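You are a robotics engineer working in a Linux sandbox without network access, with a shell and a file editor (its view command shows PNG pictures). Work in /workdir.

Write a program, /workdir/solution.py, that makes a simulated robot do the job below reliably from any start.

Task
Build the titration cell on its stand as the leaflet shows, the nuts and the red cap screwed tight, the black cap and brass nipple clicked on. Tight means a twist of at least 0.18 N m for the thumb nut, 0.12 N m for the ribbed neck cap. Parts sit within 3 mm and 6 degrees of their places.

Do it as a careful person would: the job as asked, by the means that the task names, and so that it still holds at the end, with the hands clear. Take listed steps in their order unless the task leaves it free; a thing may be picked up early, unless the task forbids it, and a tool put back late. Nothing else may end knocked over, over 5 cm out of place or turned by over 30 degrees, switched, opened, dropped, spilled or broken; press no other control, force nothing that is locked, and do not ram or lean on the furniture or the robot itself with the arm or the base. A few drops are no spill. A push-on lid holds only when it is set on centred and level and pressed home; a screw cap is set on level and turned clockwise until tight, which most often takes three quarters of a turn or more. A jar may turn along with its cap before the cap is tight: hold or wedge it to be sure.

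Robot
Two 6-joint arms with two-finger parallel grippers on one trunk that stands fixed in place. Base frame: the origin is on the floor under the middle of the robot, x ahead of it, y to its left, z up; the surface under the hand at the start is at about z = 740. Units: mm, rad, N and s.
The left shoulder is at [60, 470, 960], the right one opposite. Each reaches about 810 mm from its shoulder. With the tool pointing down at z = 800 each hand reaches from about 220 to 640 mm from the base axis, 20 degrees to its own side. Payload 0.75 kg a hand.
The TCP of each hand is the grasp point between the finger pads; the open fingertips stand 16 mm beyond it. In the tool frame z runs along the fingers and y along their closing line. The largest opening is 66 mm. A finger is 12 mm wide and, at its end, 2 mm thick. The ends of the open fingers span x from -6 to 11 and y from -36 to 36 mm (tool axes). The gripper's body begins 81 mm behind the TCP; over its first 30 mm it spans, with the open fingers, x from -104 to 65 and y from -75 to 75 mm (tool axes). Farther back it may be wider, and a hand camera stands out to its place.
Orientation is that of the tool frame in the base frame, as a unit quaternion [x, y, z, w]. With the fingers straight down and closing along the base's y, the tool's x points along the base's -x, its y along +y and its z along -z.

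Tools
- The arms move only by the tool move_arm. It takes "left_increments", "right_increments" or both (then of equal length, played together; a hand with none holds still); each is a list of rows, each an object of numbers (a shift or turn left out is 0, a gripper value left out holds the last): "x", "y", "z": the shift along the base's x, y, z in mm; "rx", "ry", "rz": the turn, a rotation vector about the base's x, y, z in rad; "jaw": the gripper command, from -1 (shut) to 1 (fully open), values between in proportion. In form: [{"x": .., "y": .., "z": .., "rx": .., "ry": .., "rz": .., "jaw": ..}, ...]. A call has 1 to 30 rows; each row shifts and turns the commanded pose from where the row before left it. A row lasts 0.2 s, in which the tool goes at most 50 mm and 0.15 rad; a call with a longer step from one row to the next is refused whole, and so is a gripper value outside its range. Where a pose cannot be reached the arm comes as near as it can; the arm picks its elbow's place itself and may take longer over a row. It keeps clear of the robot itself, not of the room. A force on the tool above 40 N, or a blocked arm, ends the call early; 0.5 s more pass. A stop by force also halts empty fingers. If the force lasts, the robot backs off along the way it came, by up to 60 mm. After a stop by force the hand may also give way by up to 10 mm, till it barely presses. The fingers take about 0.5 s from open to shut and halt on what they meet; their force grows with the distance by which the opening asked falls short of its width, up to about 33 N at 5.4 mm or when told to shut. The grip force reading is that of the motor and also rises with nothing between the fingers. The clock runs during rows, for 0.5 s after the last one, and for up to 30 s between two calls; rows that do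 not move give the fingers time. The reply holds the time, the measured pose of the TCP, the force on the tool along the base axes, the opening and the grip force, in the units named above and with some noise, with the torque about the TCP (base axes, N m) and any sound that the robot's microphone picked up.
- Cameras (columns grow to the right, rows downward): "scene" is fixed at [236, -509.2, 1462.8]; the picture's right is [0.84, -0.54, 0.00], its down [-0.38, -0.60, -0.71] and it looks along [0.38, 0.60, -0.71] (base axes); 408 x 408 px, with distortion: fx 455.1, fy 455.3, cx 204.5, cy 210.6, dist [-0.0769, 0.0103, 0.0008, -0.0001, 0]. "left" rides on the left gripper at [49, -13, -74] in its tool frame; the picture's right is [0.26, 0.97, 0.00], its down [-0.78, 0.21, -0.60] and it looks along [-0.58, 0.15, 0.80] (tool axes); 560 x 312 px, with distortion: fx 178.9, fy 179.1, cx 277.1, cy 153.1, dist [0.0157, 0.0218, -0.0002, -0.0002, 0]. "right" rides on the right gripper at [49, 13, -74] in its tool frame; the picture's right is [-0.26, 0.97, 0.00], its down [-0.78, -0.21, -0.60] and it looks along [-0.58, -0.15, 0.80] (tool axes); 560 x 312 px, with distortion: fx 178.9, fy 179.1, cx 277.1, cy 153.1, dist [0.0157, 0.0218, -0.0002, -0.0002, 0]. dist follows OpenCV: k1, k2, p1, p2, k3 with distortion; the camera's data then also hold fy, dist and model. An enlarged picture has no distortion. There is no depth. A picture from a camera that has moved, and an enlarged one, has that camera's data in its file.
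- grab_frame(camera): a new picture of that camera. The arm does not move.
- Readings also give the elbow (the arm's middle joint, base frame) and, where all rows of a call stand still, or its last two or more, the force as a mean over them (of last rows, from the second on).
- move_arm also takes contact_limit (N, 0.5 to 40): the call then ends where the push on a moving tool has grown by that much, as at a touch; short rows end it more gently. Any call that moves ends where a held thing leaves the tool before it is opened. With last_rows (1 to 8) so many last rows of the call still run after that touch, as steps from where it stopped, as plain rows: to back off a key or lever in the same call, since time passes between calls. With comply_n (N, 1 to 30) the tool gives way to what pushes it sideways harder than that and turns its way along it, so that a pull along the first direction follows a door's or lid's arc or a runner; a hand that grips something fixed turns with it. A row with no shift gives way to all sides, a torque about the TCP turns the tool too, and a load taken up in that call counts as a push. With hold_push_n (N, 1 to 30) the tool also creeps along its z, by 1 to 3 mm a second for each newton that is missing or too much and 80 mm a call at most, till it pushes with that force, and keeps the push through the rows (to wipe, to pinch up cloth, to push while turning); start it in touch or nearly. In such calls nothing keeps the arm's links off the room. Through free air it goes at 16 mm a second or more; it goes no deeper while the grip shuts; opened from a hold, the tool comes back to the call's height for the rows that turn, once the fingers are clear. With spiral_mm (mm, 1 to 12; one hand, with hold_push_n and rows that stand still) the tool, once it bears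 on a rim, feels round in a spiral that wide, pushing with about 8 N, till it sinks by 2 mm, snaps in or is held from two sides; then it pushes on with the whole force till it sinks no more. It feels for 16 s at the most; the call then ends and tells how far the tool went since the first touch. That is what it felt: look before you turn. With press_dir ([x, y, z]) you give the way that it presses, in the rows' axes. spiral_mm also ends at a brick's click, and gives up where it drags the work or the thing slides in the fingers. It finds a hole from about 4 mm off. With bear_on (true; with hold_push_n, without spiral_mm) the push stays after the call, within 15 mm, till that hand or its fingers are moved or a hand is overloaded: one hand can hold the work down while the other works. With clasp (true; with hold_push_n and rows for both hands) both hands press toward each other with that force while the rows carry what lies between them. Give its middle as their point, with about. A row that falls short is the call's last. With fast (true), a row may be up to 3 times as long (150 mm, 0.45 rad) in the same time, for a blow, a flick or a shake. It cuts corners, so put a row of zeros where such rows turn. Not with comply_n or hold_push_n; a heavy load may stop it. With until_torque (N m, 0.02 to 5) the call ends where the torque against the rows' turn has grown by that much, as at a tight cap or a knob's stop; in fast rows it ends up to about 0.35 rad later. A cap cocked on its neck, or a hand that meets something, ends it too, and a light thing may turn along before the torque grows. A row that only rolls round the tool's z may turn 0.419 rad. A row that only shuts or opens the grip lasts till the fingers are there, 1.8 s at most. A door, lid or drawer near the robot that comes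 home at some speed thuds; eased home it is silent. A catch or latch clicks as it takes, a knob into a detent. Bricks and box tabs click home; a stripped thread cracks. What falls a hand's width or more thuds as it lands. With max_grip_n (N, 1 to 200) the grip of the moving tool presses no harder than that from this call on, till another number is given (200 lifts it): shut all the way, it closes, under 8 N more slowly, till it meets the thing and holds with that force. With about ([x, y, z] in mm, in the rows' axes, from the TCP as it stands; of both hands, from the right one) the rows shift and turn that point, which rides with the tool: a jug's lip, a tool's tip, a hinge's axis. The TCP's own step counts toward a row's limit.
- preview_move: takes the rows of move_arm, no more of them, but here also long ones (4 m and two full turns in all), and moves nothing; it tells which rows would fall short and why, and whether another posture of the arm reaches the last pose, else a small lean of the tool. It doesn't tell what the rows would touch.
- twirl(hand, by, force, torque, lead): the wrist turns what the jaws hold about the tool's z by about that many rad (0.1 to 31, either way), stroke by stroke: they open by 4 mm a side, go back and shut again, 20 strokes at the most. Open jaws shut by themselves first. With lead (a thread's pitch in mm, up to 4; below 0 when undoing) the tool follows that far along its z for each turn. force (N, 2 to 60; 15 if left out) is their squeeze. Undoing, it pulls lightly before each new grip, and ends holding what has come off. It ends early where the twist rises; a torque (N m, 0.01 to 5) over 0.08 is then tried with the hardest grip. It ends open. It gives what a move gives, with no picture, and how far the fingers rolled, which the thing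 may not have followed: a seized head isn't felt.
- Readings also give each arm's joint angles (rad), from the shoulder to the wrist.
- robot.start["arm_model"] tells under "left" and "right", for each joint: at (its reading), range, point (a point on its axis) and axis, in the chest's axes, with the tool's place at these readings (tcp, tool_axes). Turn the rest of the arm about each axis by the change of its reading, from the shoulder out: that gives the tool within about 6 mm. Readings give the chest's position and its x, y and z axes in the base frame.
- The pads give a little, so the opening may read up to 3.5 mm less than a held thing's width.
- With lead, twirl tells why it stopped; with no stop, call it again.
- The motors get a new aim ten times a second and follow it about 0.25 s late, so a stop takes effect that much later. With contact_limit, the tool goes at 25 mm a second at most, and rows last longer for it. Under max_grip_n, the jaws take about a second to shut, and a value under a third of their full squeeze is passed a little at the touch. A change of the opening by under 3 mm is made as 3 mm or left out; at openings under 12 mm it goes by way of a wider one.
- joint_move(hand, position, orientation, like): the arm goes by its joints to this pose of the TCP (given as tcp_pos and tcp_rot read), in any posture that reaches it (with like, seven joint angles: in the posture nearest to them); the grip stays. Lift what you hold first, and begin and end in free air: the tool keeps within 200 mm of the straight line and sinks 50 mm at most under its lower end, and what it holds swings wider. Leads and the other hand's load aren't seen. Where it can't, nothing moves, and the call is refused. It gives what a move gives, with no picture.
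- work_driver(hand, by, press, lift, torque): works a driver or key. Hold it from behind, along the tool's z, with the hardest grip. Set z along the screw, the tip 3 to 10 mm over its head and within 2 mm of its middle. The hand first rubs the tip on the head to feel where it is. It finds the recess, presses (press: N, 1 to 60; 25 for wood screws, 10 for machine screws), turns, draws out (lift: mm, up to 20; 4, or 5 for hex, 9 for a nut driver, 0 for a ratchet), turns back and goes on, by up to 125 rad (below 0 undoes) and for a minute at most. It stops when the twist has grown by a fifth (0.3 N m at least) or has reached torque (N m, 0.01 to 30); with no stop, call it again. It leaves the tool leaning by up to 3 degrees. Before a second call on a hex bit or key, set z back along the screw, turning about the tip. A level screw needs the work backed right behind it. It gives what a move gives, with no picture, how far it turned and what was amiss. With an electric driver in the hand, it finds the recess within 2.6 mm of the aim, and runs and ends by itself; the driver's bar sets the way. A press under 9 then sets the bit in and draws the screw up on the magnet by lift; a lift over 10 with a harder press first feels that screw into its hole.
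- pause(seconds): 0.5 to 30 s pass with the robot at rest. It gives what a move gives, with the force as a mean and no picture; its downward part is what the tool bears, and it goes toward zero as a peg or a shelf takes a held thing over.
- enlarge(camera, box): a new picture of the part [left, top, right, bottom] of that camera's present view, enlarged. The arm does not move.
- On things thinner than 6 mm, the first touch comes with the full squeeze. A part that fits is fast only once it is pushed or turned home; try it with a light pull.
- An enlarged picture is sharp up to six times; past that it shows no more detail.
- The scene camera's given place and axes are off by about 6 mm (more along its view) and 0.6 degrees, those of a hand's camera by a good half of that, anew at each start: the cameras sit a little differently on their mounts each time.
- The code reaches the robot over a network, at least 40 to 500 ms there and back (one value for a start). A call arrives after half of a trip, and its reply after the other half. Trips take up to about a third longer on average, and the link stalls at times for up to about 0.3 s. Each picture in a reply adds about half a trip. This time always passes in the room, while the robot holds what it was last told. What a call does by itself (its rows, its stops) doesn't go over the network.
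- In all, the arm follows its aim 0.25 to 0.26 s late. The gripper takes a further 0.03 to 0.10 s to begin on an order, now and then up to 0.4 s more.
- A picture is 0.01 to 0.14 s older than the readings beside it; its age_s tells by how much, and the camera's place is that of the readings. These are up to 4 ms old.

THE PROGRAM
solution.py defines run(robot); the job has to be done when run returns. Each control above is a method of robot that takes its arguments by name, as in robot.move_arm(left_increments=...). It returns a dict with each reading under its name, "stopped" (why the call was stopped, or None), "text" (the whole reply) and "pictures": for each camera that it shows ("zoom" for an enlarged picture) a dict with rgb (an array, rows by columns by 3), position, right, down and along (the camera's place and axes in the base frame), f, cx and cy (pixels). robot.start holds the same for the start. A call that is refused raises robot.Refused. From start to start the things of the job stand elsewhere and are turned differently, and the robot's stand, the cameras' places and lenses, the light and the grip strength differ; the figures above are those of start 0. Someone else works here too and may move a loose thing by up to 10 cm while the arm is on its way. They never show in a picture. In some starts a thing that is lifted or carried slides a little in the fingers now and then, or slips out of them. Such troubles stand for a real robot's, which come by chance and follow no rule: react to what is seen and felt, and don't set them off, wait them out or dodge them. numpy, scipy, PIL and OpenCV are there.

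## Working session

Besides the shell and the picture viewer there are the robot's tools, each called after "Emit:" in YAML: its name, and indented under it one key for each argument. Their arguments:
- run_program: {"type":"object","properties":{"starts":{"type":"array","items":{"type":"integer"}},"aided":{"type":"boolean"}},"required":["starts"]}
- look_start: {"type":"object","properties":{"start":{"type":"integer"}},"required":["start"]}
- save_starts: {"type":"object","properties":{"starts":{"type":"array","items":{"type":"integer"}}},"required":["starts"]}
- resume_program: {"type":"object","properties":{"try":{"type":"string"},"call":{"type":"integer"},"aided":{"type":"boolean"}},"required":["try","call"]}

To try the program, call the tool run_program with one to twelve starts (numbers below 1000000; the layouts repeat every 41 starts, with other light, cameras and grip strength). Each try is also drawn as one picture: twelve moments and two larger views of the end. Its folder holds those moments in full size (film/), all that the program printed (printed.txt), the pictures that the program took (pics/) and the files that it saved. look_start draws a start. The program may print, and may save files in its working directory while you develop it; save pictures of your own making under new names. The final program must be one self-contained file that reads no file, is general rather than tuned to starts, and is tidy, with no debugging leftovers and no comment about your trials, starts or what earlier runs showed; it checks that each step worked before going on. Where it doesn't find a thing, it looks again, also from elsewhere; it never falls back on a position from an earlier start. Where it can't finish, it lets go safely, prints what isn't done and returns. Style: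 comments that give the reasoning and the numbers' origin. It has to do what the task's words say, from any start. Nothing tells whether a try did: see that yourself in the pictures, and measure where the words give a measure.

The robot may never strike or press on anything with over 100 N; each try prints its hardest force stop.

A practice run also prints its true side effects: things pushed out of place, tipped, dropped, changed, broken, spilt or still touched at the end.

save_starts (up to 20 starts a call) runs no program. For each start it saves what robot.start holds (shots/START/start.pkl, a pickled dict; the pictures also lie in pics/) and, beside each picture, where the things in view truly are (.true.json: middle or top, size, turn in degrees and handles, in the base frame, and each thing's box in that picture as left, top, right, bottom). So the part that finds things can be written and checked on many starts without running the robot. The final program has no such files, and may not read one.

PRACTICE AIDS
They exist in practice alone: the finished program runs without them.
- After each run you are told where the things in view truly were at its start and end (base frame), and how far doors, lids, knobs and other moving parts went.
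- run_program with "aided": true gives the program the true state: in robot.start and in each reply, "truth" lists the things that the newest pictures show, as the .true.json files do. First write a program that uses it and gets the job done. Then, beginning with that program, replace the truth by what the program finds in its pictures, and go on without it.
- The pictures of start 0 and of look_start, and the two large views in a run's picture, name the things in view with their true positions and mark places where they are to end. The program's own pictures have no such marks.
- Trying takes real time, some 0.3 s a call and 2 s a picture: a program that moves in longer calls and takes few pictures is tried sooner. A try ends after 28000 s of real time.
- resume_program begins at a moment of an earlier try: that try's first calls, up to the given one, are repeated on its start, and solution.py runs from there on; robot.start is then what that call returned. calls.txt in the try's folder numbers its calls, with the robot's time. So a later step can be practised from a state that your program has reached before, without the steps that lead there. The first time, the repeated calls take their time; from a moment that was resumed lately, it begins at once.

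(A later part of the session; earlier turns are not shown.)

Emit:
run_program:
  starts: [246,247,248,249,250,251,252,253,254,255,256,257]

```text
start 246: the program ran to its end; ended at 1742 s after 1052 calls; force stops 0; side effects: none; picture: runs/082_start246/film.png
truly, at the start (base frame, mm): cell stand middle [466.0, 80.0, 813.0], turned -92.0 degrees; cell cup middle [625.0, 138.0, 777.0], turned -81.0 degrees; cell gasket middle [417.0, 219.0, 745.0], turned -93.0 degrees; cell head middle [358.0, 355.0, 754.0], turned -86.0 degrees; spacer middle [514.0, -58.0, 784.0], turned -90.0 degrees; spacer middle [514.0, -113.0, 784.0], turned -90.0 degrees; small stir bar middle [514.0, -168.0, 756.0], turned -90.0 degrees; joint sleeve middle [459.0, -58.0, 754.0], turned -90.0 degrees; joint sleeve middle [459.0, -113.0, 754.0], turned -90.0 degrees; joint sleeve middle [459.0, -168.0, 754.0], turned -90.0 degrees; septum plug middle [460.0, -223.0, 751.0], turned -90.0 degrees; generator electrode middle [653.0, -80.0, 806.0], turned -90.0 degrees; indicator electrode middle [653.0, -180.0, 810.0], turned -90.0 degrees; gas inlet middle [653.0, -30.0, 807.0], turned -90.0 degrees; bead tube middle [653.0, -130.0, 848.0], turned -90.0 degrees; vent stopper middle [515.0, -223.0, 754.0], turned -90.0 degrees
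truly, at the end (base frame, mm): cell stand middle [377.0, 81.0, 813.0], turned -93.0 degrees; cell cup middle [377.0, 81.0, 817.0], turned -77.0 degrees; cell gasket middle [377.0, 81.0, 854.0], turned -110.0 degrees; cell head middle [376.0, 81.0, 873.0], turned -93.0 degrees; spacer middle [373.0, 27.0, 820.0], turned -73.0 degrees; small stir bar middle [378.0, 81.0, 788.0], turned 175.0 degrees; joint sleeve middle [392.0, 64.0, 872.0], turned -23.0 degrees; joint sleeve middle [394.0, 97.0, 872.0], turned -131.0 degrees; joint sleeve middle [361.0, 99.0, 872.0], turned -79.0 degrees; septum plug middle [359.0, 66.0, 886.0], turned -102.0 degrees; generator electrode middle [394.0, 97.0, 859.0], turned -17.0 degrees; indicator electrode middle [392.0, 65.0, 862.0], turned -109.0 degrees; gas inlet middle [361.0, 99.0, 859.0], turned -28.0 degrees; bead tube middle [394.0, 98.0, 928.0], turned -62.0 degrees; vent stopper middle [395.0, 98.0, 959.0], turned -99.0 degrees; thumb nut middle [380.0, 136.0, 881.0], turned 133.0 degrees
ALL DONE []

start 247: the program ran to its end; ended at 1737 s after 1152 calls; force stops 0; side effects: none; picture: runs/082_start247/film.png
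truly, at the start (base frame, mm): cell stand middle [447.0, 98.0, 813.0], turned -92.0 degrees; cell cup middle [583.0, 144.0, 777.0], turned -68.0 degrees; cell gasket middle [412.0, 250.0, 745.0], turned -103.0 degrees; cell head middle [463.0, 417.0, 754.0], turned -85.0 degrees; spacer middle [475.0, -70.0, 784.0], turned -107.0 degrees; spacer middle [460.0, -123.0, 784.0], turned -107.0 degrees; joint sleeve middle [422.0, -55.0, 754.0], turned -107.0 degrees; joint sleeve middle [407.0, -108.0, 754.0], turned -107.0 degrees; joint sleeve middle [391.0, -160.0, 754.0], turned -107.0 degrees; septum plug middle [376.0, -213.0, 751.0], turned -107.0 degrees; generator electrode middle [644.0, -132.0, 806.0], turned -105.0 degrees; indicator electrode middle [618.0, -228.0, 810.0], turned -105.0 degrees; gas inlet middle [657.0, -84.0, 807.0], turned -105.0 degrees; bead tube middle [631.0, -180.0, 848.0], turned -105.0 degrees; vent stopper middle [428.0, -229.0, 754.0], turned -107.0 degrees; thumb nut middle [598.0, 229.0, 748.0], turned -97.0 degrees
truly, at the end (base frame, mm): cell stand middle [392.0, 96.0, 813.0], turned -94.0 degrees; cell cup middle [393.0, 96.0, 817.0], turned -49.0 degrees; cell gasket middle [394.0, 95.0, 854.0], turned -121.0 degrees; cell head middle [393.0, 95.0, 873.0], turned -94.0 degrees; spacer middle [389.0, 41.0, 820.0], turned -132.0 degrees; joint sleeve middle [409.0, 78.0, 872.0], turned 131.0 degrees; joint sleeve middle [411.0, 111.0, 872.0], turned -139.0 degrees; joint sleeve middle [378.0, 113.0, 872.0], turned -109.0 degrees; septum plug middle [375.0, 80.0, 886.0], turned -139.0 degrees; generator electrode middle [411.0, 111.0, 859.0], turned -38.0 degrees; indicator electrode middle [409.0, 78.0, 862.0],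 turned -71.0 degrees; gas inlet middle [378.0, 112.0, 859.0], turned -49.0 degrees; bead tube middle [411.0, 111.0, 928.0], turned -98.0 degrees; vent stopper middle [411.0, 111.0, 959.0], turned -133.0 degrees; thumb nut middle [389.0, 41.0, 881.0], turned 155.0 degrees; thumb nut middle [396.0, 151.0, 881.0], turned -162.0 degrees
ALL DONE []

start 248: the program ran to its end; ended at 1726 s after 1145 calls; force stops 0; side effects: none; picture: runs/082_start248/film.png
truly, at the start (base frame, mm): cell stand middle [524.0, 77.0, 813.0], turned -78.0 degrees; cell cup middle [625.0, 241.0, 777.0], turned -68.0 degrees; cell gasket middle [369.0, 151.0, 745.0], turned -77.0 degrees; cell head middle [458.0, 390.0, 754.0], turned -64.0 degrees; spacer middle [443.0, -90.0, 784.0], turned -63.0 degrees; spacer middle [468.0, -139.0, 784.0], turned -63.0 degrees; small stir bar middle [493.0, -188.0, 756.0], turned -63.0 degrees; joint sleeve middle [394.0, -115.0, 754.0], turned -63.0 degrees; joint sleeve middle [419.0, -164.0, 754.0], turned -63.0 degrees; joint sleeve middle [444.0, -213.0, 754.0], turned -63.0 degrees; septum plug middle [469.0, -262.0, 751.0], turned -63.0 degrees; generator electrode middle [638.0, -130.0, 806.0], turned -75.0 degrees; indicator electrode middle [663.0, -227.0, 810.0], turned -75.0 degrees; gas inlet middle [626.0, -82.0, 807.0], turned -75.0 degrees; bead tube middle [651.0, -179.0, 848.0], turned -75.0 degrees; vent stopper middle [518.0, -237.0, 754.0], turned -63.0 degrees
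truly, at the end (base frame, mm): cell stand middle [400.0, 107.0, 813.0], turned -81.0 degrees; cell cup middle [401.0, 107.0, 817.0], turned -120.0 degrees; cell gasket middle [401.0, 106.0, 854.0], turned -81.0 degrees; cell head middle [401.0, 106.0, 873.0], turned -81.0 degrees; spacer middle [392.0, 161.0, 820.0], turned -12.0 degrees; spacer middle [409.0, 53.0, 820.0], turned -21.0 degrees; joint sleeve middle [420.0, 93.0, 872.0], turned -126.0 degrees; joint sleeve middle [415.0, 125.0, 872.0], turned 19.0 degrees; joint sleeve middle [383.0, 120.0, 872.0], turned 54.0 degrees; septum plug middle [387.0, 88.0, 886.0], turned 18.0 degrees; generator electrode middle [415.0, 126.0, 859.0], turned -20.0 degrees; indicator electrode middle [420.0, 93.0, 862.0], turned -28.0 degrees; gas inlet middle [383.0, 120.0, 859.0], turned 1.0 degrees; bead tube middle [415.0, 125.0, 928.0], turned -17.0 degrees; vent stopper middle [416.0, 125.0, 959.0], turned 24.0 degrees; thumb nut middle [392.0, 161.0, 881.0], turned -123.0 degrees
ALL DONE []

start 249: the program ran to its end; ended at 1970 s after 1132 calls; force stops 0; side effects: none; picture: runs/082_start249/film.png
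truly, at the start (base frame, mm): cell stand middle [468.0, 82.0, 813.0], turned -81.0 degrees; cell cup middle [644.0, 215.0, 777.0], turned -90.0 degrees; cell gasket middle [483.0, 231.0, 745.0], turned -86.0 degrees; cell head middle [483.0, 368.0, 754.0], turned -92.0 degrees; spacer middle [444.0, -84.0, 784.0], turned -55.0 degrees; spacer middle [476.0, -129.0, 784.0], turned -55.0 degrees; small stir bar middle [508.0, -174.0, 756.0], turned -55.0 degrees; joint sleeve middle [400.0, -116.0, 754.0], turned -55.0 degrees; joint sleeve middle [431.0, -161.0, 754.0], turned -55.0 degrees; joint sleeve middle [463.0, -206.0, 754.0], turned -55.0 degrees; septum plug middle [495.0, -250.0, 751.0], turned -55.0 degrees; generator electrode middle [652.0, -124.0, 806.0], turned -98.0 degrees; indicator electrode middle [639.0, -223.0, 810.0], turned -98.0 degrees; gas inlet middle [659.0, -74.0, 807.0], turned -98.0 degrees; bead tube middle [645.0, -173.0, 848.0], turned -98.0 degrees; vent stopper middle [540.0, -219.0, 754.0], turned -55.0 degrees
truly, at the end (base frame, mm): cell stand middle [399.0, 96.0, 813.0], turned -92.0 degrees; cell cup middle [399.0, 95.0, 817.0], turned -113.0 degrees; cell gasket middle [399.0, 95.0, 854.0], turned -106.0 degrees; cell head middle [399.0, 96.0, 873.0], turned -92.0 degrees; spacer middle [400.0, 150.0, 820.0], turned -3.0 degrees; spacer middle [397.0, 41.0, 820.0], turned -14.0 degrees; joint sleeve middle [415.0, 79.0, 872.0], turned -2.0 degrees; joint sleeve middle [416.0, 112.0, 872.0], turned 14.0 degrees; joint sleeve middle [383.0, 113.0, 872.0], turned 43.0 degrees; septum plug middle [382.0, 80.0, 886.0], turned 23.0 degrees; generator electrode middle [416.0, 113.0, 859.0], turned -45.0 degrees; indicator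 electrode middle [415.0, 79.0, 862.0], turned 16.0 degrees; gas inlet middle [383.0, 114.0, 859.0], turned -60.0 degrees; bead tube middle [416.0, 113.0, 928.0], turned -53.0 degrees; vent stopper middle [416.0, 113.0, 959.0], turned 17.0 degrees; thumb nut middle [397.0, 41.0, 881.0], turned -123.0 degrees
ALL DONE []

start 250: the program ran to its end; ended at 1660 s after 1044 calls; force stops 0; side effects: none; picture: runs/082_start250/film.png
truly, at the start (base frame, mm): cell stand middle [462.0, 99.0, 813.0], turned -81.0 degrees; cell cup middle [654.0, 102.0, 777.0], turned -84.0 degrees; cell gasket middle [465.0, 248.0, 745.0], turned -93.0 degrees; cell head middle [472.0, 398.0, 754.0], turned -74.0 degrees; spacer middle [366.0, -95.0, 784.0], turned -54.0 degrees; spacer middle [398.0, -140.0, 784.0], turned -54.0 degrees; small stir bar middle [430.0, -185.0, 756.0], turned -54.0 degrees; joint sleeve middle [321.0, -127.0, 754.0], turned -54.0 degrees; joint sleeve middle [353.0, -172.0, 754.0], turned -54.0 degrees; joint sleeve middle [385.0, -217.0, 754.0], turned -54.0 degrees; septum plug middle [418.0, -261.0, 751.0], turned -54.0 degrees; generator electrode middle [602.0, -193.0, 806.0], turned -92.0 degrees; indicator electrode middle [598.0, -293.0, 810.0], turned -92.0 degrees; gas inlet middle [603.0, -143.0, 807.0], turned -92.0 degrees; bead tube middle [600.0, -243.0, 848.0], turned -92.0 degrees; vent stopper middle [462.0, -229.0, 754.0], turned -54.0 degrees
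truly, at the end (base frame, mm): cell stand middle [392.0, 100.0, 813.0], turned -89.0 degrees; cell cup middle [392.0, 100.0, 817.0], turned -170.0 degrees; cell gasket middle [392.0, 100.0, 854.0], turned -115.0 degrees; cell head middle [392.0, 100.0, 873.0], turned -89.0 degrees; spacer middle [391.0, 155.0, 820.0], turned -35.0 degrees; spacer middle [393.0, 46.0, 820.0], turned -1.0 degrees; small stir bar middle [391.0, 99.0, 788.0], turned 3.0 degrees; joint sleeve middle [409.0, 84.0, 872.0], turned 12.0 degrees; joint sleeve middle [409.0, 117.0, 872.0], turned 17.0 degrees; joint sleeve middle [376.0, 115.0, 872.0], turned 46.0 degrees; septum plug middle [375.0, 83.0, 886.0], turned 30.0 degrees; generator electrode middle [409.0, 118.0, 859.0], turned -18.0 degrees; indicator electrode middle [410.0, 83.0, 862.0], turned 26.0 degrees; gas inlet middle [376.0, 115.0, 859.0], turned -30.0 degrees; bead tube middle [409.0, 118.0, 928.0], turned -20.0 degrees; vent stopper middle [409.0, 117.0, 959.0], turned 28.0 degrees
ALL DONE []

start 251: the program ran to its end; ended at 1751 s after 1043 calls; force stops 0; side effects: none; picture: runs/082_start251/film.png
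truly, at the start (base frame, mm): cell stand middle [463.0, 68.0, 813.0], turned -90.0 degrees; cell cup middle [646.0, 153.0, 777.0], turned -100.0 degrees; cell gasket middle [435.0, 214.0, 745.0], turned -118.0 degrees; cell head middle [474.0, 420.0, 754.0], turned -111.0 degrees; spacer middle [509.0, -66.0, 784.0], turned -87.0 degrees; spacer middle [513.0, -121.0, 784.0], turned -87.0 degrees; joint sleeve middle [455.0, -69.0, 754.0], turned -87.0 degrees; joint sleeve middle [458.0, -124.0, 754.0], turned -87.0 degrees; joint sleeve middle [461.0, -179.0, 754.0], turned -87.0 degrees; septum plug middle [464.0, -234.0, 751.0], turned -87.0 degrees; generator electrode middle [635.0, -172.0, 806.0], turned -91.0 degrees; indicator electrode middle [632.0, -272.0, 810.0], turned -91.0 degrees; gas inlet middle [636.0, -122.0, 807.0], turned -91.0 degrees; bead tube middle [633.0, -222.0, 848.0], turned -91.0 degrees; vent stopper middle [519.0, -231.0, 754.0], turned -87.0 degrees; thumb nut middle [557.0, 205.0, 748.0], turned -125.0 degrees
truly, at the end (base frame, mm): cell stand middle [382.0, 81.0, 813.0], turned -91.0 degrees; cell cup middle [383.0, 81.0, 817.0], turned -94.0 degrees; cell gasket middle [383.0, 81.0, 854.0], turned -134.0 degrees; cell head middle [382.0, 81.0, 873.0], turned -91.0 degrees; spacer middle [381.0, 26.0, 820.0], turned -67.0 degrees; joint sleeve middle [399.0, 64.0, 872.0], turned -136.0 degrees; joint sleeve middle [400.0, 97.0, 872.0], turned -46.0 degrees; joint sleeve middle [367.0, 98.0, 872.0], turned 15.0 degrees; septum plug middle [366.0, 64.0, 886.0], turned -15.0 degrees; generator electrode middle [400.0, 97.0, 859.0], turned -34.0 degrees; indicator electrode middle [399.0, 65.0, 862.0], turned -51.0 degrees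; gas inlet middle [367.0, 98.0, 859.0], turned -62.0 degrees; bead tube middle [401.0, 97.0, 928.0], turned -43.0 degrees; vent stopper middle [401.0, 96.0, 959.0], turned -16.0 degrees; thumb nut middle [383.0, 136.0, 881.0], turned 135.0 degrees; thumb nut middle [381.0, 26.0, 881.0], turned -167.0 degrees
ALL DONE []

start 252: the program ran to its end; ended at 1787 s after 1048 calls; force stops 0; side effects: none; picture: runs/082_start252/film.png
truly, at the start (base frame, mm): cell stand middle [475.0, 91.0, 813.0], turned -88.0 degrees; cell cup middle [630.0, 108.0, 777.0], turned -63.0 degrees; cell gasket middle [338.0, 206.0, 745.0], turned -52.0 degrees; cell head middle [387.0, 375.0, 754.0], turned -81.0 degrees; spacer middle [399.0, -101.0, 784.0], turned -60.0 degrees; spacer middle [426.0, -149.0, 784.0], turned -60.0 degrees; small stir bar middle [454.0, -197.0, 756.0], turned -60.0 degrees; joint sleeve middle [351.0, -129.0, 754.0], turned -60.0 degrees; joint sleeve middle [379.0, -176.0, 754.0], turned -60.0 degrees; joint sleeve middle [406.0, -224.0, 754.0], turned -60.0 degrees; septum plug middle [433.0, -272.0, 751.0], turned -60.0 degrees; generator electrode middle [579.0, -182.0, 806.0], turned -94.0 degrees; indicator electrode middle [571.0, -282.0, 810.0], turned -94.0 degrees; gas inlet middle [582.0, -132.0, 807.0], turned -94.0 degrees; bead tube middle [575.0, -232.0, 848.0], turned -94.0 degrees; vent stopper middle [481.0, -245.0, 754.0], turned -60.0 degrees
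truly, at the end (base frame, mm): cell stand middle [358.0, 28.0, 813.0], turned -83.0 degrees; cell cup middle [359.0, 27.0, 817.0], turned -62.0 degrees; cell gasket middle [359.0, 27.0, 854.0], turned -67.0 degrees; cell head middle [358.0, 28.0, 873.0], turned -83.0 degrees; spacer middle [351.0, 83.0, 820.0], turned -103.0 degrees; spacer middle [365.0, -27.0, 820.0], turned -50.0 degrees; small stir bar middle [359.0, 24.0, 788.0], turned -171.0 degrees; joint sleeve middle [376.0, 13.0, 872.0], turned -97.0 degrees; joint sleeve middle [372.0, 47.0, 872.0], turned -112.0 degrees; joint sleeve middle [340.0, 43.0, 872.0], turned -8.0 degrees; septum plug middle [344.0, 10.0, 886.0], turned -31.0 degrees; generator electrode middle [372.0, 47.0, 859.0], turned -40.0 degrees; indicator electrode middle [376.0, 13.0, 862.0], turned -91.0 degrees; gas inlet middle [340.0, 42.0, 859.0], turned -66.0 degrees; bead tube middle [372.0, 47.0, 928.0], turned -60.0 degrees; vent stopper middle [372.0, 47.0, 959.0], turned 25.0 degrees
ALL DONE ['the stir bar is not seen within 3 mm and 6 degrees of its place in the cup']

start 253: the program ran to its end; ended at 2025 s after 1120 calls; force stops 0; side effects: none; picture: runs/082_start253/film.png
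truly, at the start (base frame, mm): cell stand middle [476.0, 52.0, 813.0], turned -86.0 degrees; cell cup middle [651.0, 153.0, 777.0], turned -70.0 degrees; cell gasket middle [409.0, 198.0, 745.0], turned -123.0 degrees; cell head middle [427.0, 414.0, 754.0], turned -68.0 degrees; spacer middle [539.0, -112.0, 784.0], turned -93.0 degrees; spacer middle [536.0, -167.0, 784.0], turned -93.0 degrees; small stir bar middle [533.0, -222.0, 756.0], turned -93.0 degrees; joint sleeve middle [484.0, -109.0, 754.0], turned -93.0 degrees; joint sleeve middle [481.0, -164.0, 754.0], turned -93.0 degrees; joint sleeve middle [478.0, -219.0, 754.0], turned -93.0 degrees; septum plug middle [475.0, -274.0, 751.0], turned -93.0 degrees; generator electrode middle [658.0, -130.0, 806.0], turned -93.0 degrees; indicator electrode middle [652.0, -230.0, 810.0], turned -93.0 degrees; gas inlet middle [661.0, -80.0, 807.0], turned -93.0 degrees; bead tube middle [655.0, -180.0, 848.0], turned -93.0 degrees; vent stopper middle [530.0, -277.0, 754.0], turned -93.0 degrees
truly, at the end (base frame, mm): cell stand middle [374.0, -1.0, 813.0], turned -89.0 degrees; cell cup middle [374.0, -1.0, 817.0], turned -92.0 degrees; cell gasket middle [374.0, -2.0, 854.0], turned -179.0 degrees; cell head middle [374.0, -1.0, 873.0], turned -89.0 degrees; spacer middle [375.0, -55.0, 820.0], turned -74.0 degrees; small stir bar middle [374.0, -2.0, 788.0], turned -177.0 degrees; joint sleeve middle [391.0, -17.0, 872.0], turned -120.0 degrees; joint sleeve middle [391.0, 16.0, 872.0], turned -74.0 degrees; joint sleeve middle [358.0, 15.0, 872.0], turned -52.0 degrees; septum plug middle [358.0, -18.0, 886.0], turned -66.0 degrees; generator electrode middle [391.0, 16.0, 859.0], turned -67.0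 degrees; indicator electrode middle [392.0, -17.0, 862.0], turned -78.0 degrees; gas inlet middle [358.0, 15.0, 859.0], turned -18.0 degrees; bead tube middle [391.0, 16.0, 928.0], turned -64.0 degrees; vent stopper middle [391.0, 16.0, 959.0], turned -36.0 degrees; thumb nut middle [373.0, 54.0, 881.0], turned -152.0 degrees
ALL DONE []

start 254: the program ran to its end; ended at 1866 s after 1132 calls; force stops 0; side effects: none; picture: runs/082_start254/film.png
truly, at the start (base frame, mm): cell stand middle [496.0, 85.0, 813.0], turned -95.0 degrees; cell cup middle [644.0, 260.0, 777.0], turned -75.0 degrees; cell gasket middle [356.0, 146.0, 745.0], turned -77.0 degrees; cell head middle [356.0, 344.0, 754.0], turned -91.0 degrees; spacer middle [460.0, -97.0, 784.0], turned -68.0 degrees; spacer middle [481.0, -148.0, 784.0], turned -68.0 degrees; small stir bar middle [501.0, -199.0, 756.0], turned -68.0 degrees; joint sleeve middle [409.0, -117.0, 754.0], turned -68.0 degrees; joint sleeve middle [430.0, -168.0, 754.0], turned -68.0 degrees; joint sleeve middle [450.0, -219.0, 754.0], turned -68.0 degrees; septum plug middle [471.0, -270.0, 751.0], turned -68.0 degrees; generator electrode middle [647.0, -127.0, 806.0], turned -92.0 degrees; indicator electrode middle [644.0, -227.0, 810.0], turned -92.0 degrees; gas inlet middle [649.0, -77.0, 807.0], turned -92.0 degrees; bead tube middle [646.0, -177.0, 848.0], turned -92.0 degrees; vent stopper middle [522.0, -250.0, 754.0], turned -68.0 degrees
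truly, at the end (base frame, mm): cell stand middle [406.0, 108.0, 813.0], turned -101.0 degrees; cell cup middle [407.0, 108.0, 817.0], turned -103.0 degrees; cell gasket middle [407.0, 109.0, 854.0], turned -79.0 degrees; cell head middle [405.0, 109.0, 873.0], turned -101.0 degrees; spacer middle [417.0, 162.0, 820.0], turned -89.0 degrees; spacer middle [396.0, 55.0, 820.0], turned -14.0 degrees; joint sleeve middle [419.0, 90.0, 872.0], turned -151.0 degrees; joint sleeve middle [426.0, 122.0, 872.0], turned 4.0 degrees; joint sleeve middle [392.0, 128.0, 872.0], turned 34.0 degrees; septum plug middle [386.0, 96.0, 886.0], turned 21.0 degrees; generator electrode middle [426.0, 123.0, 859.0], turned -39.0 degrees; indicator electrode middle [419.0, 90.0, 862.0], turned 23.0 degrees; gas inlet middle [392.0, 128.0, 859.0], turned -63.0 degrees; bead tube middle [426.0, 123.0, 928.0], turned -34.0 degrees; vent stopper middle [426.0, 123.0, 959.0], turned 20.0 degrees; thumb nut middle [396.0, 54.0, 881.0], turned -118.0 degrees
ALL DONE []

start 255: the program ran to its end; ended at 1802 s after 1043 calls; force stops 0; side effects: none; picture: runs/082_start255/film.png
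truly, at the start (base frame, mm): cell stand middle [457.0, 66.0, 813.0], turned -102.0 degrees; cell cup middle [616.0, 172.0, 777.0], turned -65.0 degrees; cell gasket middle [344.0, 223.0, 745.0], turned -81.0 degrees; cell head middle [471.0, 370.0, 754.0], turned -116.0 degrees; spacer middle [540.0, -120.0, 784.0], turned -111.0 degrees; spacer middle [520.0, -171.0, 784.0], turned -111.0 degrees; small stir bar middle [500.0, -222.0, 756.0], turned -111.0 degrees; joint sleeve middle [489.0, -100.0, 754.0], turned -111.0 degrees; joint sleeve middle [469.0, -151.0, 754.0], turned -111.0 degrees; joint sleeve middle [449.0, -202.0, 754.0], turned -111.0 degrees; septum plug middle [429.0, -254.0, 751.0], turned -111.0 degrees; generator electrode middle [632.0, -154.0, 806.0], turned -86.0 degrees; indicator electrode middle [639.0, -254.0, 810.0], turned -86.0 degrees; gas inlet middle [628.0, -104.0, 807.0], turned -86.0 degrees; bead tube middle [635.0, -204.0, 848.0], turned -86.0 degrees; vent stopper middle [480.0, -274.0, 754.0], turned -111.0 degrees
truly, at the end (base frame, mm): cell stand middle [376.0, 25.0, 813.0], turned -94.0 degrees; cell cup middle [376.0, 25.0, 817.0], turned -84.0 degrees; cell gasket middle [376.0, 25.0, 854.0], turned -95.0 degrees; cell head middle [376.0, 24.0, 873.0], turned -94.0 degrees; spacer middle [372.0, -30.0, 820.0], turned -88.0 degrees; joint sleeve middle [392.0, 7.0, 872.0], turned -139.0 degrees; joint sleeve middle [394.0, 40.0, 872.0], turned -115.0 degrees; joint sleeve middle [360.0, 42.0, 872.0], turned -113.0 degrees; septum plug middle [358.0, 9.0, 886.0], turned -84.0 degrees; generator electrode middle [394.0, 41.0, 859.0], turned -48.0 degrees; indicator electrode middle [392.0, 7.0, 862.0],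 turned -76.0 degrees; gas inlet middle [360.0, 42.0, 859.0], turned -47.0 degrees; bead tube middle [394.0, 41.0, 928.0], turned -53.0 degrees; vent stopper middle [394.0, 41.0, 959.0], turned -135.0 degrees; thumb nut middle [380.0, 80.0, 881.0], turned -110.0 degrees; thumb nut middle [372.0, -30.0, 881.0], turned 167.0 degrees
ALL DONE []

start 256: the program ran to its end; ended at 804 s after 407 calls; force stops 0; side effects: none; picture: runs/082_start256/film.png
truly, at the start (base frame, mm): cell stand middle [524.0, 87.0, 813.0], turned -68.0 degrees; cell cup middle [617.0, 260.0, 777.0], turned -106.0 degrees; cell gasket middle [361.0, 127.0, 745.0], turned -122.0 degrees; cell head middle [399.0, 396.0, 754.0], turned -126.0 degrees; spacer middle [428.0, -97.0, 784.0], turned -82.0 degrees; spacer middle [436.0, -151.0, 784.0], turned -82.0 degrees; small stir bar middle [444.0, -206.0, 756.0], turned -82.0 degrees; joint sleeve middle [374.0, -104.0, 754.0], turned -82.0 degrees; joint sleeve middle [381.0, -159.0, 754.0], turned -82.0 degrees; joint sleeve middle [389.0, -213.0, 754.0], turned -82.0 degrees; septum plug middle [397.0, -268.0, 751.0], turned -82.0 degrees; generator electrode middle [591.0, -138.0, 806.0], turned -81.0 degrees; indicator electrode middle [607.0, -237.0, 810.0], turned -81.0 degrees; gas inlet middle [583.0, -89.0, 807.0], turned -81.0 degrees; bead tube middle [599.0, -188.0, 848.0], turned -81.0 degrees; vent stopper middle [451.0, -260.0, 754.0], turned -82.0 degrees
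truly, at the end (base frame, mm): cell stand middle [403.0, 105.0, 813.0], turned -73.0 degrees; cell cup middle [704.0, 132.0, 773.0], turned -112.0 degrees; cell gasket middle [295.0, -23.0, 745.0], turned -138.0 degrees; cell head middle [399.0, 396.0, 754.0], turned -126.0 degrees; spacer middle [388.0, 157.0, 820.0], turned -26.0 degrees; spacer middle [420.0, 52.0, 820.0], turned -107.0 degrees; small stir bar middle [443.0, -206.0, 756.0], turned -82.0 degrees; joint sleeve middle [373.0, -105.0, 754.0], turned -82.0 degrees; joint sleeve middle [381.0, -159.0, 754.0], turned -82.0 degrees; joint sleeve middle [389.0, -214.0, 754.0], turned -82.0 degrees; septum plug middle [397.0, -268.0, 751.0], turned -82.0 degrees; generator electrode middle [591.0, -138.0, 806.0], turned -81.0 degrees; indicator electrode middle [607.0, -237.0, 810.0], turned -81.0 degrees; gas inlet middle [583.0, -89.0, 807.0], turned -81.0 degrees; bead tube middle [599.0, -188.0, 848.0], turned -81.0 degrees; vent stopper middle [451.0, -260.0, 754.0], turned -82.0 degrees
FAILED after ['second spacer'] Trouble('no hand can bring the cup to its place')

start 257: the program ran to its end; ended at 1739 s after 1063 calls; force stops 0; side effects: none; picture: runs/082_start257/film.png
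truly, at the start (base frame, mm): cell stand middle [497.0, 56.0, 813.0], turned -99.0 degrees; cell cup middle [644.0, 266.0, 777.0], turned -92.0 degrees; cell gasket middle [504.0, 211.0, 745.0], turned -91.0 degrees; cell head middle [350.0, 315.0, 754.0], turned -84.0 degrees; spacer middle [428.0, -89.0, 784.0], turned -64.0 degrees; spacer middle [452.0, -139.0, 784.0], turned -64.0 degrees; small stir bar middle [477.0, -188.0, 756.0], turned -64.0 degrees; joint sleeve middle [379.0, -114.0, 754.0], turned -64.0 degrees; joint sleeve middle [403.0, -163.0, 754.0], turned -64.0 degrees; joint sleeve middle [427.0, -212.0, 754.0], turned -64.0 degrees; septum plug middle [452.0, -262.0, 751.0], turned -64.0 degrees; generator electrode middle [659.0, -172.0, 806.0], turned -96.0 degrees; indicator electrode middle [649.0, -271.0, 810.0], turned -96.0 degrees; gas inlet middle [664.0, -122.0, 807.0], turned -96.0 degrees; bead tube middle [654.0, -222.0, 848.0], turned -96.0 degrees; vent stopper middle [501.0, -237.0, 754.0], turned -64.0 degrees
truly, at the end (base frame, mm): cell stand middle [411.0, 95.0, 813.0], turned -99.0 degrees; cell cup middle [412.0, 95.0, 817.0], turned -81.0 degrees; cell gasket middle [412.0, 96.0, 854.0], turned -105.0 degrees; cell head middle [411.0, 95.0, 873.0], turned -99.0 degrees; spacer middle [420.0, 148.0, 820.0], turned -11.0 degrees; spacer middle [402.0, 40.0, 820.0], turned -8.0 degrees; joint sleeve middle [426.0, 76.0, 872.0], turned -173.0 degrees; joint sleeve middle [431.0, 109.0, 872.0], turned 3.0 degrees; joint sleeve middle [398.0, 114.0, 872.0], turned 38.0 degrees; septum plug middle [392.0, 81.0, 886.0], turned 20.0 degrees; generator electrode middle [431.0, 109.0, 859.0], turned -10.0 degrees; indicator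 electrode middle [426.0, 76.0, 862.0], turned 21.0 degrees; gas inlet middle [398.0, 114.0, 859.0], turned -67.0 degrees; bead tube middle [431.0, 110.0, 928.0], turned -35.0 degrees; vent stopper middle [431.0, 109.0, 959.0], turned 19.0 degrees; thumb nut middle [403.0, 40.0, 881.0], turned -125.0 degrees
ALL DONE []
```

```bash
cd /workdir; grep -nE "SAVED|LOST|TEXT|FAILED|find |dragged|SOUND|sound" runs/082_start256/log.txt | tail -60; cat runs/082_start256/printed.txt | tail
```

```text
252:199 SAVED second_spacer call 199
262:215 TEXT stopped in row 7 (left hand): the held thing left the tool; the commanded pose is now the measured one
263:216 LOST cup it slipped out of the left hand
265:219 SAVED lost call 219
266:219 find cup 0.00 None
301:223 find cup 0.64 [604.  157.3 773. ]
310:240 LOST cup the fingers missed it
312:243 SAVED lost call 243
313:243 find cup 0.00 None
331:247 find cup 0.62 [633.7 196.  773. ]
340:261 LOST cup the fingers missed it
342:264 SAVED lost call 264
343:264 find cup 0.00 None
361:268 find cup 0.64 [628.4 179.  773. ]
370:285 LOST cup the fingers missed it
372:288 SAVED lost call 288
373:288 find cup 0.00 None
391:292 find cup 0.60 [646.1 165.3 773. ]
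400:309 LOST cup the fingers missed it
402:312 SAVED lost call 312
403:312 find cup 0.00 None
419:316 find cup 0.43 [700.2 134.4 814.6]
424:318 find cup 0.43 [700.2 134.4 814.6]
429:320 find cup 0.43 [700.2 134.4 814.6]
449:322 find cup 0.43 [700.2 134.4 814.6]
466:324 find cup 0.43 [700.2 134.4 814.6]
491:327 find cup 0.43 [700.2 134.4 814.6]
508:330 find cup 0.43 [700.2 134.4 814.6]
550:333 find cup 0.43 [700.2 134.4 814.6]
571:336 find cup 0.43 [700.2 134.4 814.6]
590:338 find cup 0.43 [700.2 134.4 814.6]
628:340 find cup 0.43 [700.2 134.4 814.6]
668:343 find cup 0.43 [700.2 134.4 814.6]
682:346 find cup 0.43 [700.2 134.4 814.6]
695:349 find cup 0.43 [700.2 134.4 814.6]
718:351 find cup 0.43 [700.2 134.4 814.6]
740:353 find cup 0.43 [700.2 134.4 814.6]
741:353 find cup 0.43 [700.2 134.4 814.6]
745:359 LOST cup it is not where it was
747:362 SAVED lost call 362
748:362 find cup 0.00 None
762:366 find cup 0.44 [666.  142.2 773. ]
767:368 find cup 0.44 [666.  142.2 773. ]
776:370 find cup 0.44 [666.  142.2 773. ]
799:372 find cup 0.44 [666.  142.2 773. ]
816:374 find cup 0.44 [666.  142.2 773. ]
841:377 find cup 0.44 [666.  142.2 773. ]
858:380 find cup 0.44 [666.  142.2 773. ]
890:383 find cup 0.44 [666.  142.2 773. ]
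907:386 find cup 0.44 [666.  142.2 773. ]
927:388 find cup 0.44 [666.  142.2 773. ]
961:390 find cup 0.44 [666.  142.2 773. ]
978:393 find cup 0.44 [666.  142.2 773. ]
1019:395 find cup 0.44 [666.  142.2 773. ]
1043:397 find cup 0.44 [666.  142.2 773. ]
1052:400 find cup 0.44 [666.  142.2 773. ]
1075:403 find cup 0.44 [666.  142.2 773. ]
1076:403 find cup 0.44 [666.  142.2 773. ]
1079:406 FAILED Traceback (most recent call last):
1102:406 SAVED failed call 406
FAILED after ['second spacer'] Trouble('no hand can bring the cup to its place')
```

View /workdir/runs/082_start256/film.png

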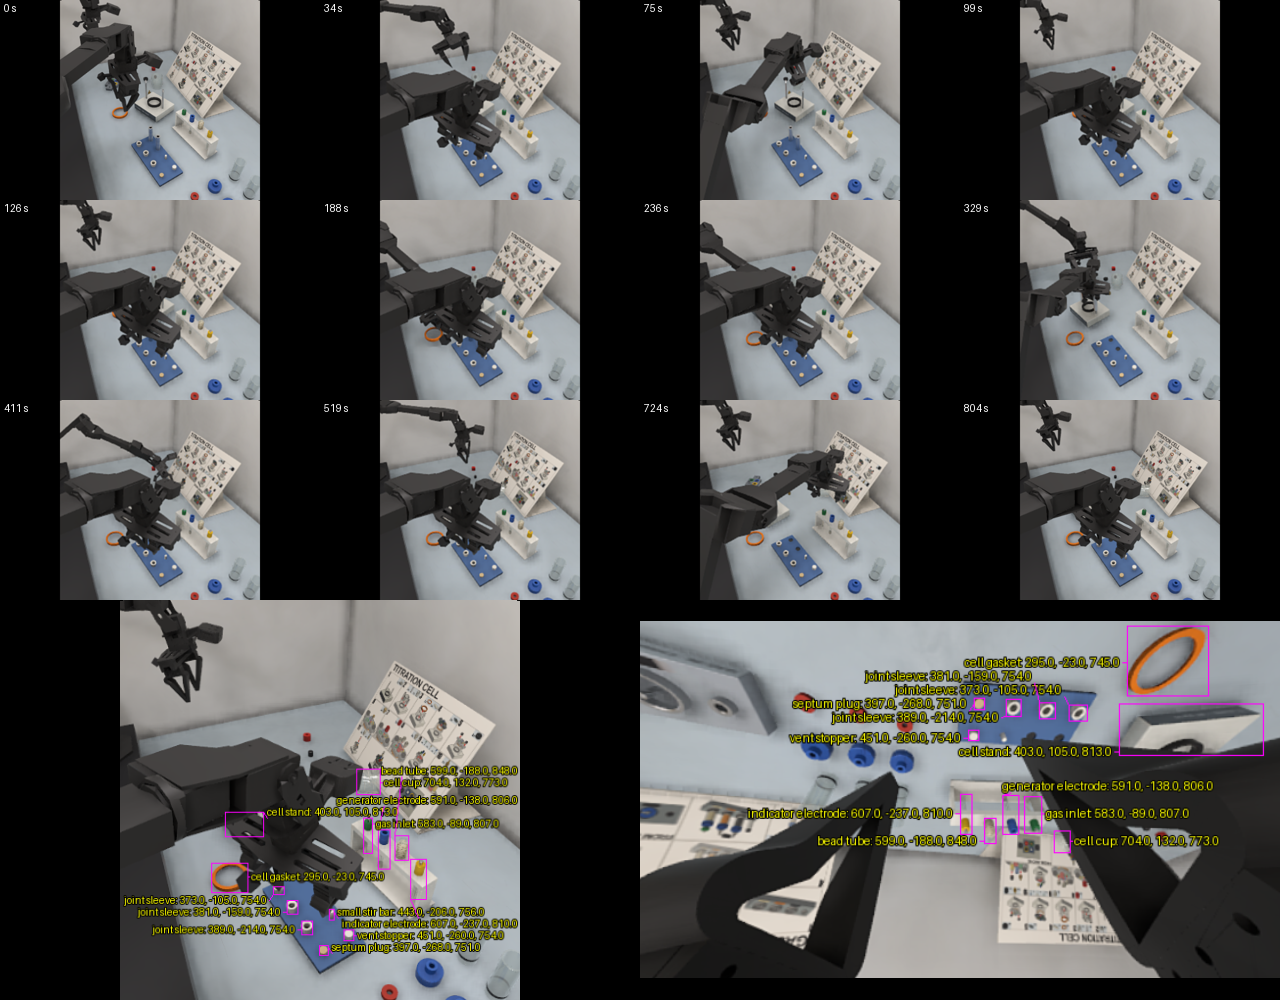

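```bash
cd /workdir; sed -n 252,312p runs/082_start256/log.txt | cut -c1-220; sed -n 331,342p runs/082_start256/log.txt | cut -c1-220; sed -n 361,372p runs/082_start256/log.txt | cut -c1-220;  sed -n 391,402p runs/082_start256/log.txt | cut -c1-220; wc -l src/*
```

```text
199 SAVED second_spacer call 199
199 plan cup (11, 'left', 0)
204.100 left cup 0.62 [325] d [-1.5 -0.2  0.1] [0.  0.1 0. ] 0.43s
206.101 left cup 0.68 [293] d [ 0.   0.1 -0.3] [ 0.1  0.  -0. ] 0.45s
207    sink 12.0 [0.3 1.2 0. ] [ 3.  -0.5  2.2]
208    sink 7.0 [-1.3  0.8 -1.9] [-2.2  0.5  1.6]
209    sink 3.0 [-1.3 -1.1 -1.1] [-2.5  0.7  2.6]
213 grasped cup 2.60 3.50 [-0.2 -1.3 -1.6] [ 1.3 -0.6  2.7]
214 lifted 2.60 [-0.7 -0.5 -3.8]
214 plan cup (12, 'left', 0)
215 TEXT stopped in row 7 (left hand): the held thing left the tool; the commanded pose is now the measured one
216 LOST cup it slipped out of the left hand
219.102 left stand 0.71 0.68 0.65 [323  77  64] d [ 0.3 -1.1 -0.5] [-0.1  0.  -0.2] 1.66s
219 SAVED lost call 219
219 find cup 0.00 None
221.103 left cup 0.44 [155] d [ 0.4 -0.9 -0.5] [ 0. -0. -0.] 0.11s
221    settle cup 0.37 0.00 [622.9 150.9 739.5]
221.104 left cup 0.29 [210] d [ 0.  -1.3  0.3] [ 0.1 -0.4 -0. ] 0.12s
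221.105 left cup 0.31 [212] d [-3.  -0.5  0.3] [-0.1 -0.2  0.7] 0.11s
221   blob cup 0.08 0 False 0.37 [622.9 150.9 740. ] 0.00
221   blob cup 0.04 0 False 0.37 [622.9 150.9 740. ] 0.00
221.106 left cup 0.09 [279] d [-1.2  1.8 -0.2] [0.  0.2 0.3] 0.21s
221.107 left cup 0.06 [273] d [-7.3  5.3 -0.2] [ 0.1  0.1 -0. ] 0.22s
221.108 left cup 0.07 [276] d [-0.7  1.7 -0. ] [ 0.  -0.1  0.1] 0.22s
221   blob cup 0.04 0 False 0.37 [622.9 150.9 740. ] 0.00
221   blob cup 0.04 0 False 0.37 [622.9 150.9 740. ] 0.00
221.109 left cup 0.36 [44] d [4.3 2.6 0.4] [ 0.  -0.1 -1.3] 0.18s
221.110 left cup 0.31 [48] d [ 5.1 -1.5  0.4] [ 0.1 -0.2 -0.1] 0.15s
221.111 left cup 0.23 [76] d [4.9 1.1 0.3] [ 0.1  0.1 -0.2] 0.17s
221   blob cup 0.02 0 False 0.37 [622.9 150.9 740. ] 0.00
221.112 left cup 0.12 [150] d [3.1 0.6 0.2] [-0.3 -0.2 -1.3] 0.17s
221.113 left cup 0.12 [76] d [1.7 3.4 0.2] [ 0.  -0.   0.4] 0.18s
221.114 left cup 0.07 [167] d [1.  1.5 0. ] [-0.  -0.  -0.7] 0.22s
221   blob cup 0.02 0 False 0.37 [622.9 150.9 740. ] 0.00
221.115 left cup 0.42 [177] d [-3.4  1.3  0.3] [ 0.  -0.1 -0.9] 0.40s
221    settle cup 0.32 0.11 [391.3  89.5 813.2]
221.116 left cup 0.49 [81] d [-1.9  1.6  0.2] [-0.   0.1 -1.9] 0.36s
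221.117 left cup 0.21 [140] d [ 1.1 -1.2  0.1] [-0.1 -0.8 -0. ] 0.27s
221   blob cup 0.02 0 False 0.37 [622.9 150.9 740. ] 0.00
223.118 left cup 0.34 [384] d [3.2 0.2 0.7] [ 0.2  0.  -0. ] 0.41s
223    settle cup 0.34 0.01 [626.  151.2 740.7]
223.119 left cup 0.64 [376] d [-1.1 -0.4 -1.7] [-0.2 -0.5  1. ] 0.26s
223    settle cup 0.64 0.02 [604.  157.3 770.9]
223.120 left cup 0.53 [362] d [-0.2 -0.5 -0.6] [0.1 0.2 1.1] 0.25s
223    settle cup 0.53 0.02 [686.4 117.2 772.3]
223.121 left cup 0.43 [344] d [ 1.5 -1.2 -0.1] [ 0.   0.1 -0. ] 0.29s
223    settle cup 0.42 0.04 [662.6 129.7 814.5]
223   blob cup 0.11 0 False 0.64 [604.  157.3 773. ] 90.00
223   near cup 0.64 [604.  157.3 773. ]
223 find cup 0.64 [604.  157.3 773. ]
225.122 left cup 0.64 [332] d [-1.9  0.3  0.3] [-0. -0. -0.] 0.51s
225 plan cup (4, 'left', 131) (4, 'left', 49)
228.123 left cup 0.63 [398] d [ 0.1  0.1 -0.5] [ 0.   0.1 -0.3] 0.61s
230.124 left cup 0.59 [377] d [0.1 0.2 0.2] [-0.  0. -0.] 0.46s
231    sink 12.0 [0.7 0.4 0.5] [ 2.8 -0.6  1.1]
232    sink 7.0 [ 0.5 -0.1  2.1] [-5.7  2.1  3.5]
233    sink 3.0 [ 1.2 -0.9  4.9] [-7.2  2.   4.8]
239 grasped cup 0.00 3.50 [  2.8 -14.  -36.2] [-6.3  3.   2.5]
240 LOST cup the fingers missed it
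243.125 left stand 0.72 0.66 0.67 [321  77  64] d [ 0.4 -0.1 -0.5] [-0.1  0.  -0. ] 1.37s
243 SAVED lost call 243
247 find cup 0.62 [633.7 196.  773. ]
249.133 left cup 0.62 [355] d [-1.2 -0.3 -0.4] [-0.   0.   0.7] 0.40s
249 plan cup (4, 'left', 131) (3, 'left', 44)
252.134 left cup 0.67 [231] d [-0.   0.5 -0.1] [0.  0.  0.1] 0.18s
254.135 left cup 0.60 [303] d [-0.1  0.1  0.2] [-0. -0. -0.] 0.15s
255    sink 12.0 [1.2 0.8 1.3] [-1.5  1.   2.7]
256    sink 7.0 [1.8 1.7 4.5] [-1.8  0.8  4. ]
257    sink 3.0 [ 0.2 -0.6  0.4] [ 2.4 -0.7  2.6]
260 grasped cup 0.00 3.50 [ 16.5  -1.8 -19.5] [-7.5  3.8  1.7]
261 LOST cup the fingers missed it
264.136 left stand 0.72 0.68 0.68 [324  77  64] d [-0.  -0.2 -0.6] [-0.  0.  0.] 0.77s
264 SAVED lost call 264
268 find cup 0.64 [628.4 179.  773. ]
270.144 left cup 0.63 [332] d [-0.5 -0.6  0. ] [0.  0.  0.2] 0.20s
270 plan cup (2, 'left', 136) (4, 'left', 49)
273.145 left cup 0.62 [393] d [ 0.6  0.4 -0.6] [-0.   0.  -0.1] 0.34s
275.146 left cup 0.55 [368] d [-0.   0.1  0. ] [-0.  -0.  -0.1] 0.11s
276    sink 12.0 [-0.4 -0.2 -1. ] [-6.   3.1  2. ]
277    sink 7.0 [ 0.2 -0.6  2.8] [ 0.9 -0.6  2.4]
278    sink 3.0 [ 1.4 -0.6  6.6] [-5.7  1.6  7.6]
284 grasped cup 0.00 3.50 [ 12.7 -24.2   1.5] [-4.9  0.4 18.2]
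285 LOST cup the fingers missed it
288.147 left stand 0.72 0.65 0.68 [320  77  62] d [ 0.1 -0.7 -0.5] [-0.  0. -0.] 0.45s
288 SAVED lost call 288
292 find cup 0.60 [646.1 165.3 773. ]
294.155 left cup 0.64 [320] d [-0.6 -0.5 -0.1] [-0.  -0.   0.4] 0.09s
294 plan cup (-4, 'left', 141) (4, 'left', 49)
297.156 left cup 0.64 [386] d [ 0.6  0.1 -0.1] [-0.1 -0.1 -0.2] 0.13s
299.157 left cup 0.57 [310] d [-0.  0. -0.] [-0.  -0.1 -0. ] 0.20s
300    sink 12.0 [ 0.5 -0.4  0.2] [-2.9  1.5  2.9]
301    sink 7.0 [ 1.7 -0.7  4.4] [-6.7  1.8  6.4]
302    sink 3.0 [ 2.1 -1.1  8.3] [-3.3  1.7  7.5]
308 grasped cup 0.00 3.50 [ 15.3 -25.3   3.8] [-5.9  0.5 19.5]
309 LOST cup the fingers missed it
312.158 left stand 0.73 0.67 0.68 [320  77  62] d [ 0.2 -0.1 -0.4] [-0.  0.  0.] 0.74s
312 SAVED lost call 312
   223 src/10_geometry.py
   183 src/20_parts.py
   136 src/30_belief.py
   271 src/40_arm.py
   283 src/50_vision.py
   221 src/60_bench.py
   215 src/70_find.py
   376 src/80_skills.py
   118 src/82_fasten.py
   261 src/90_job.py
  2287 total
```

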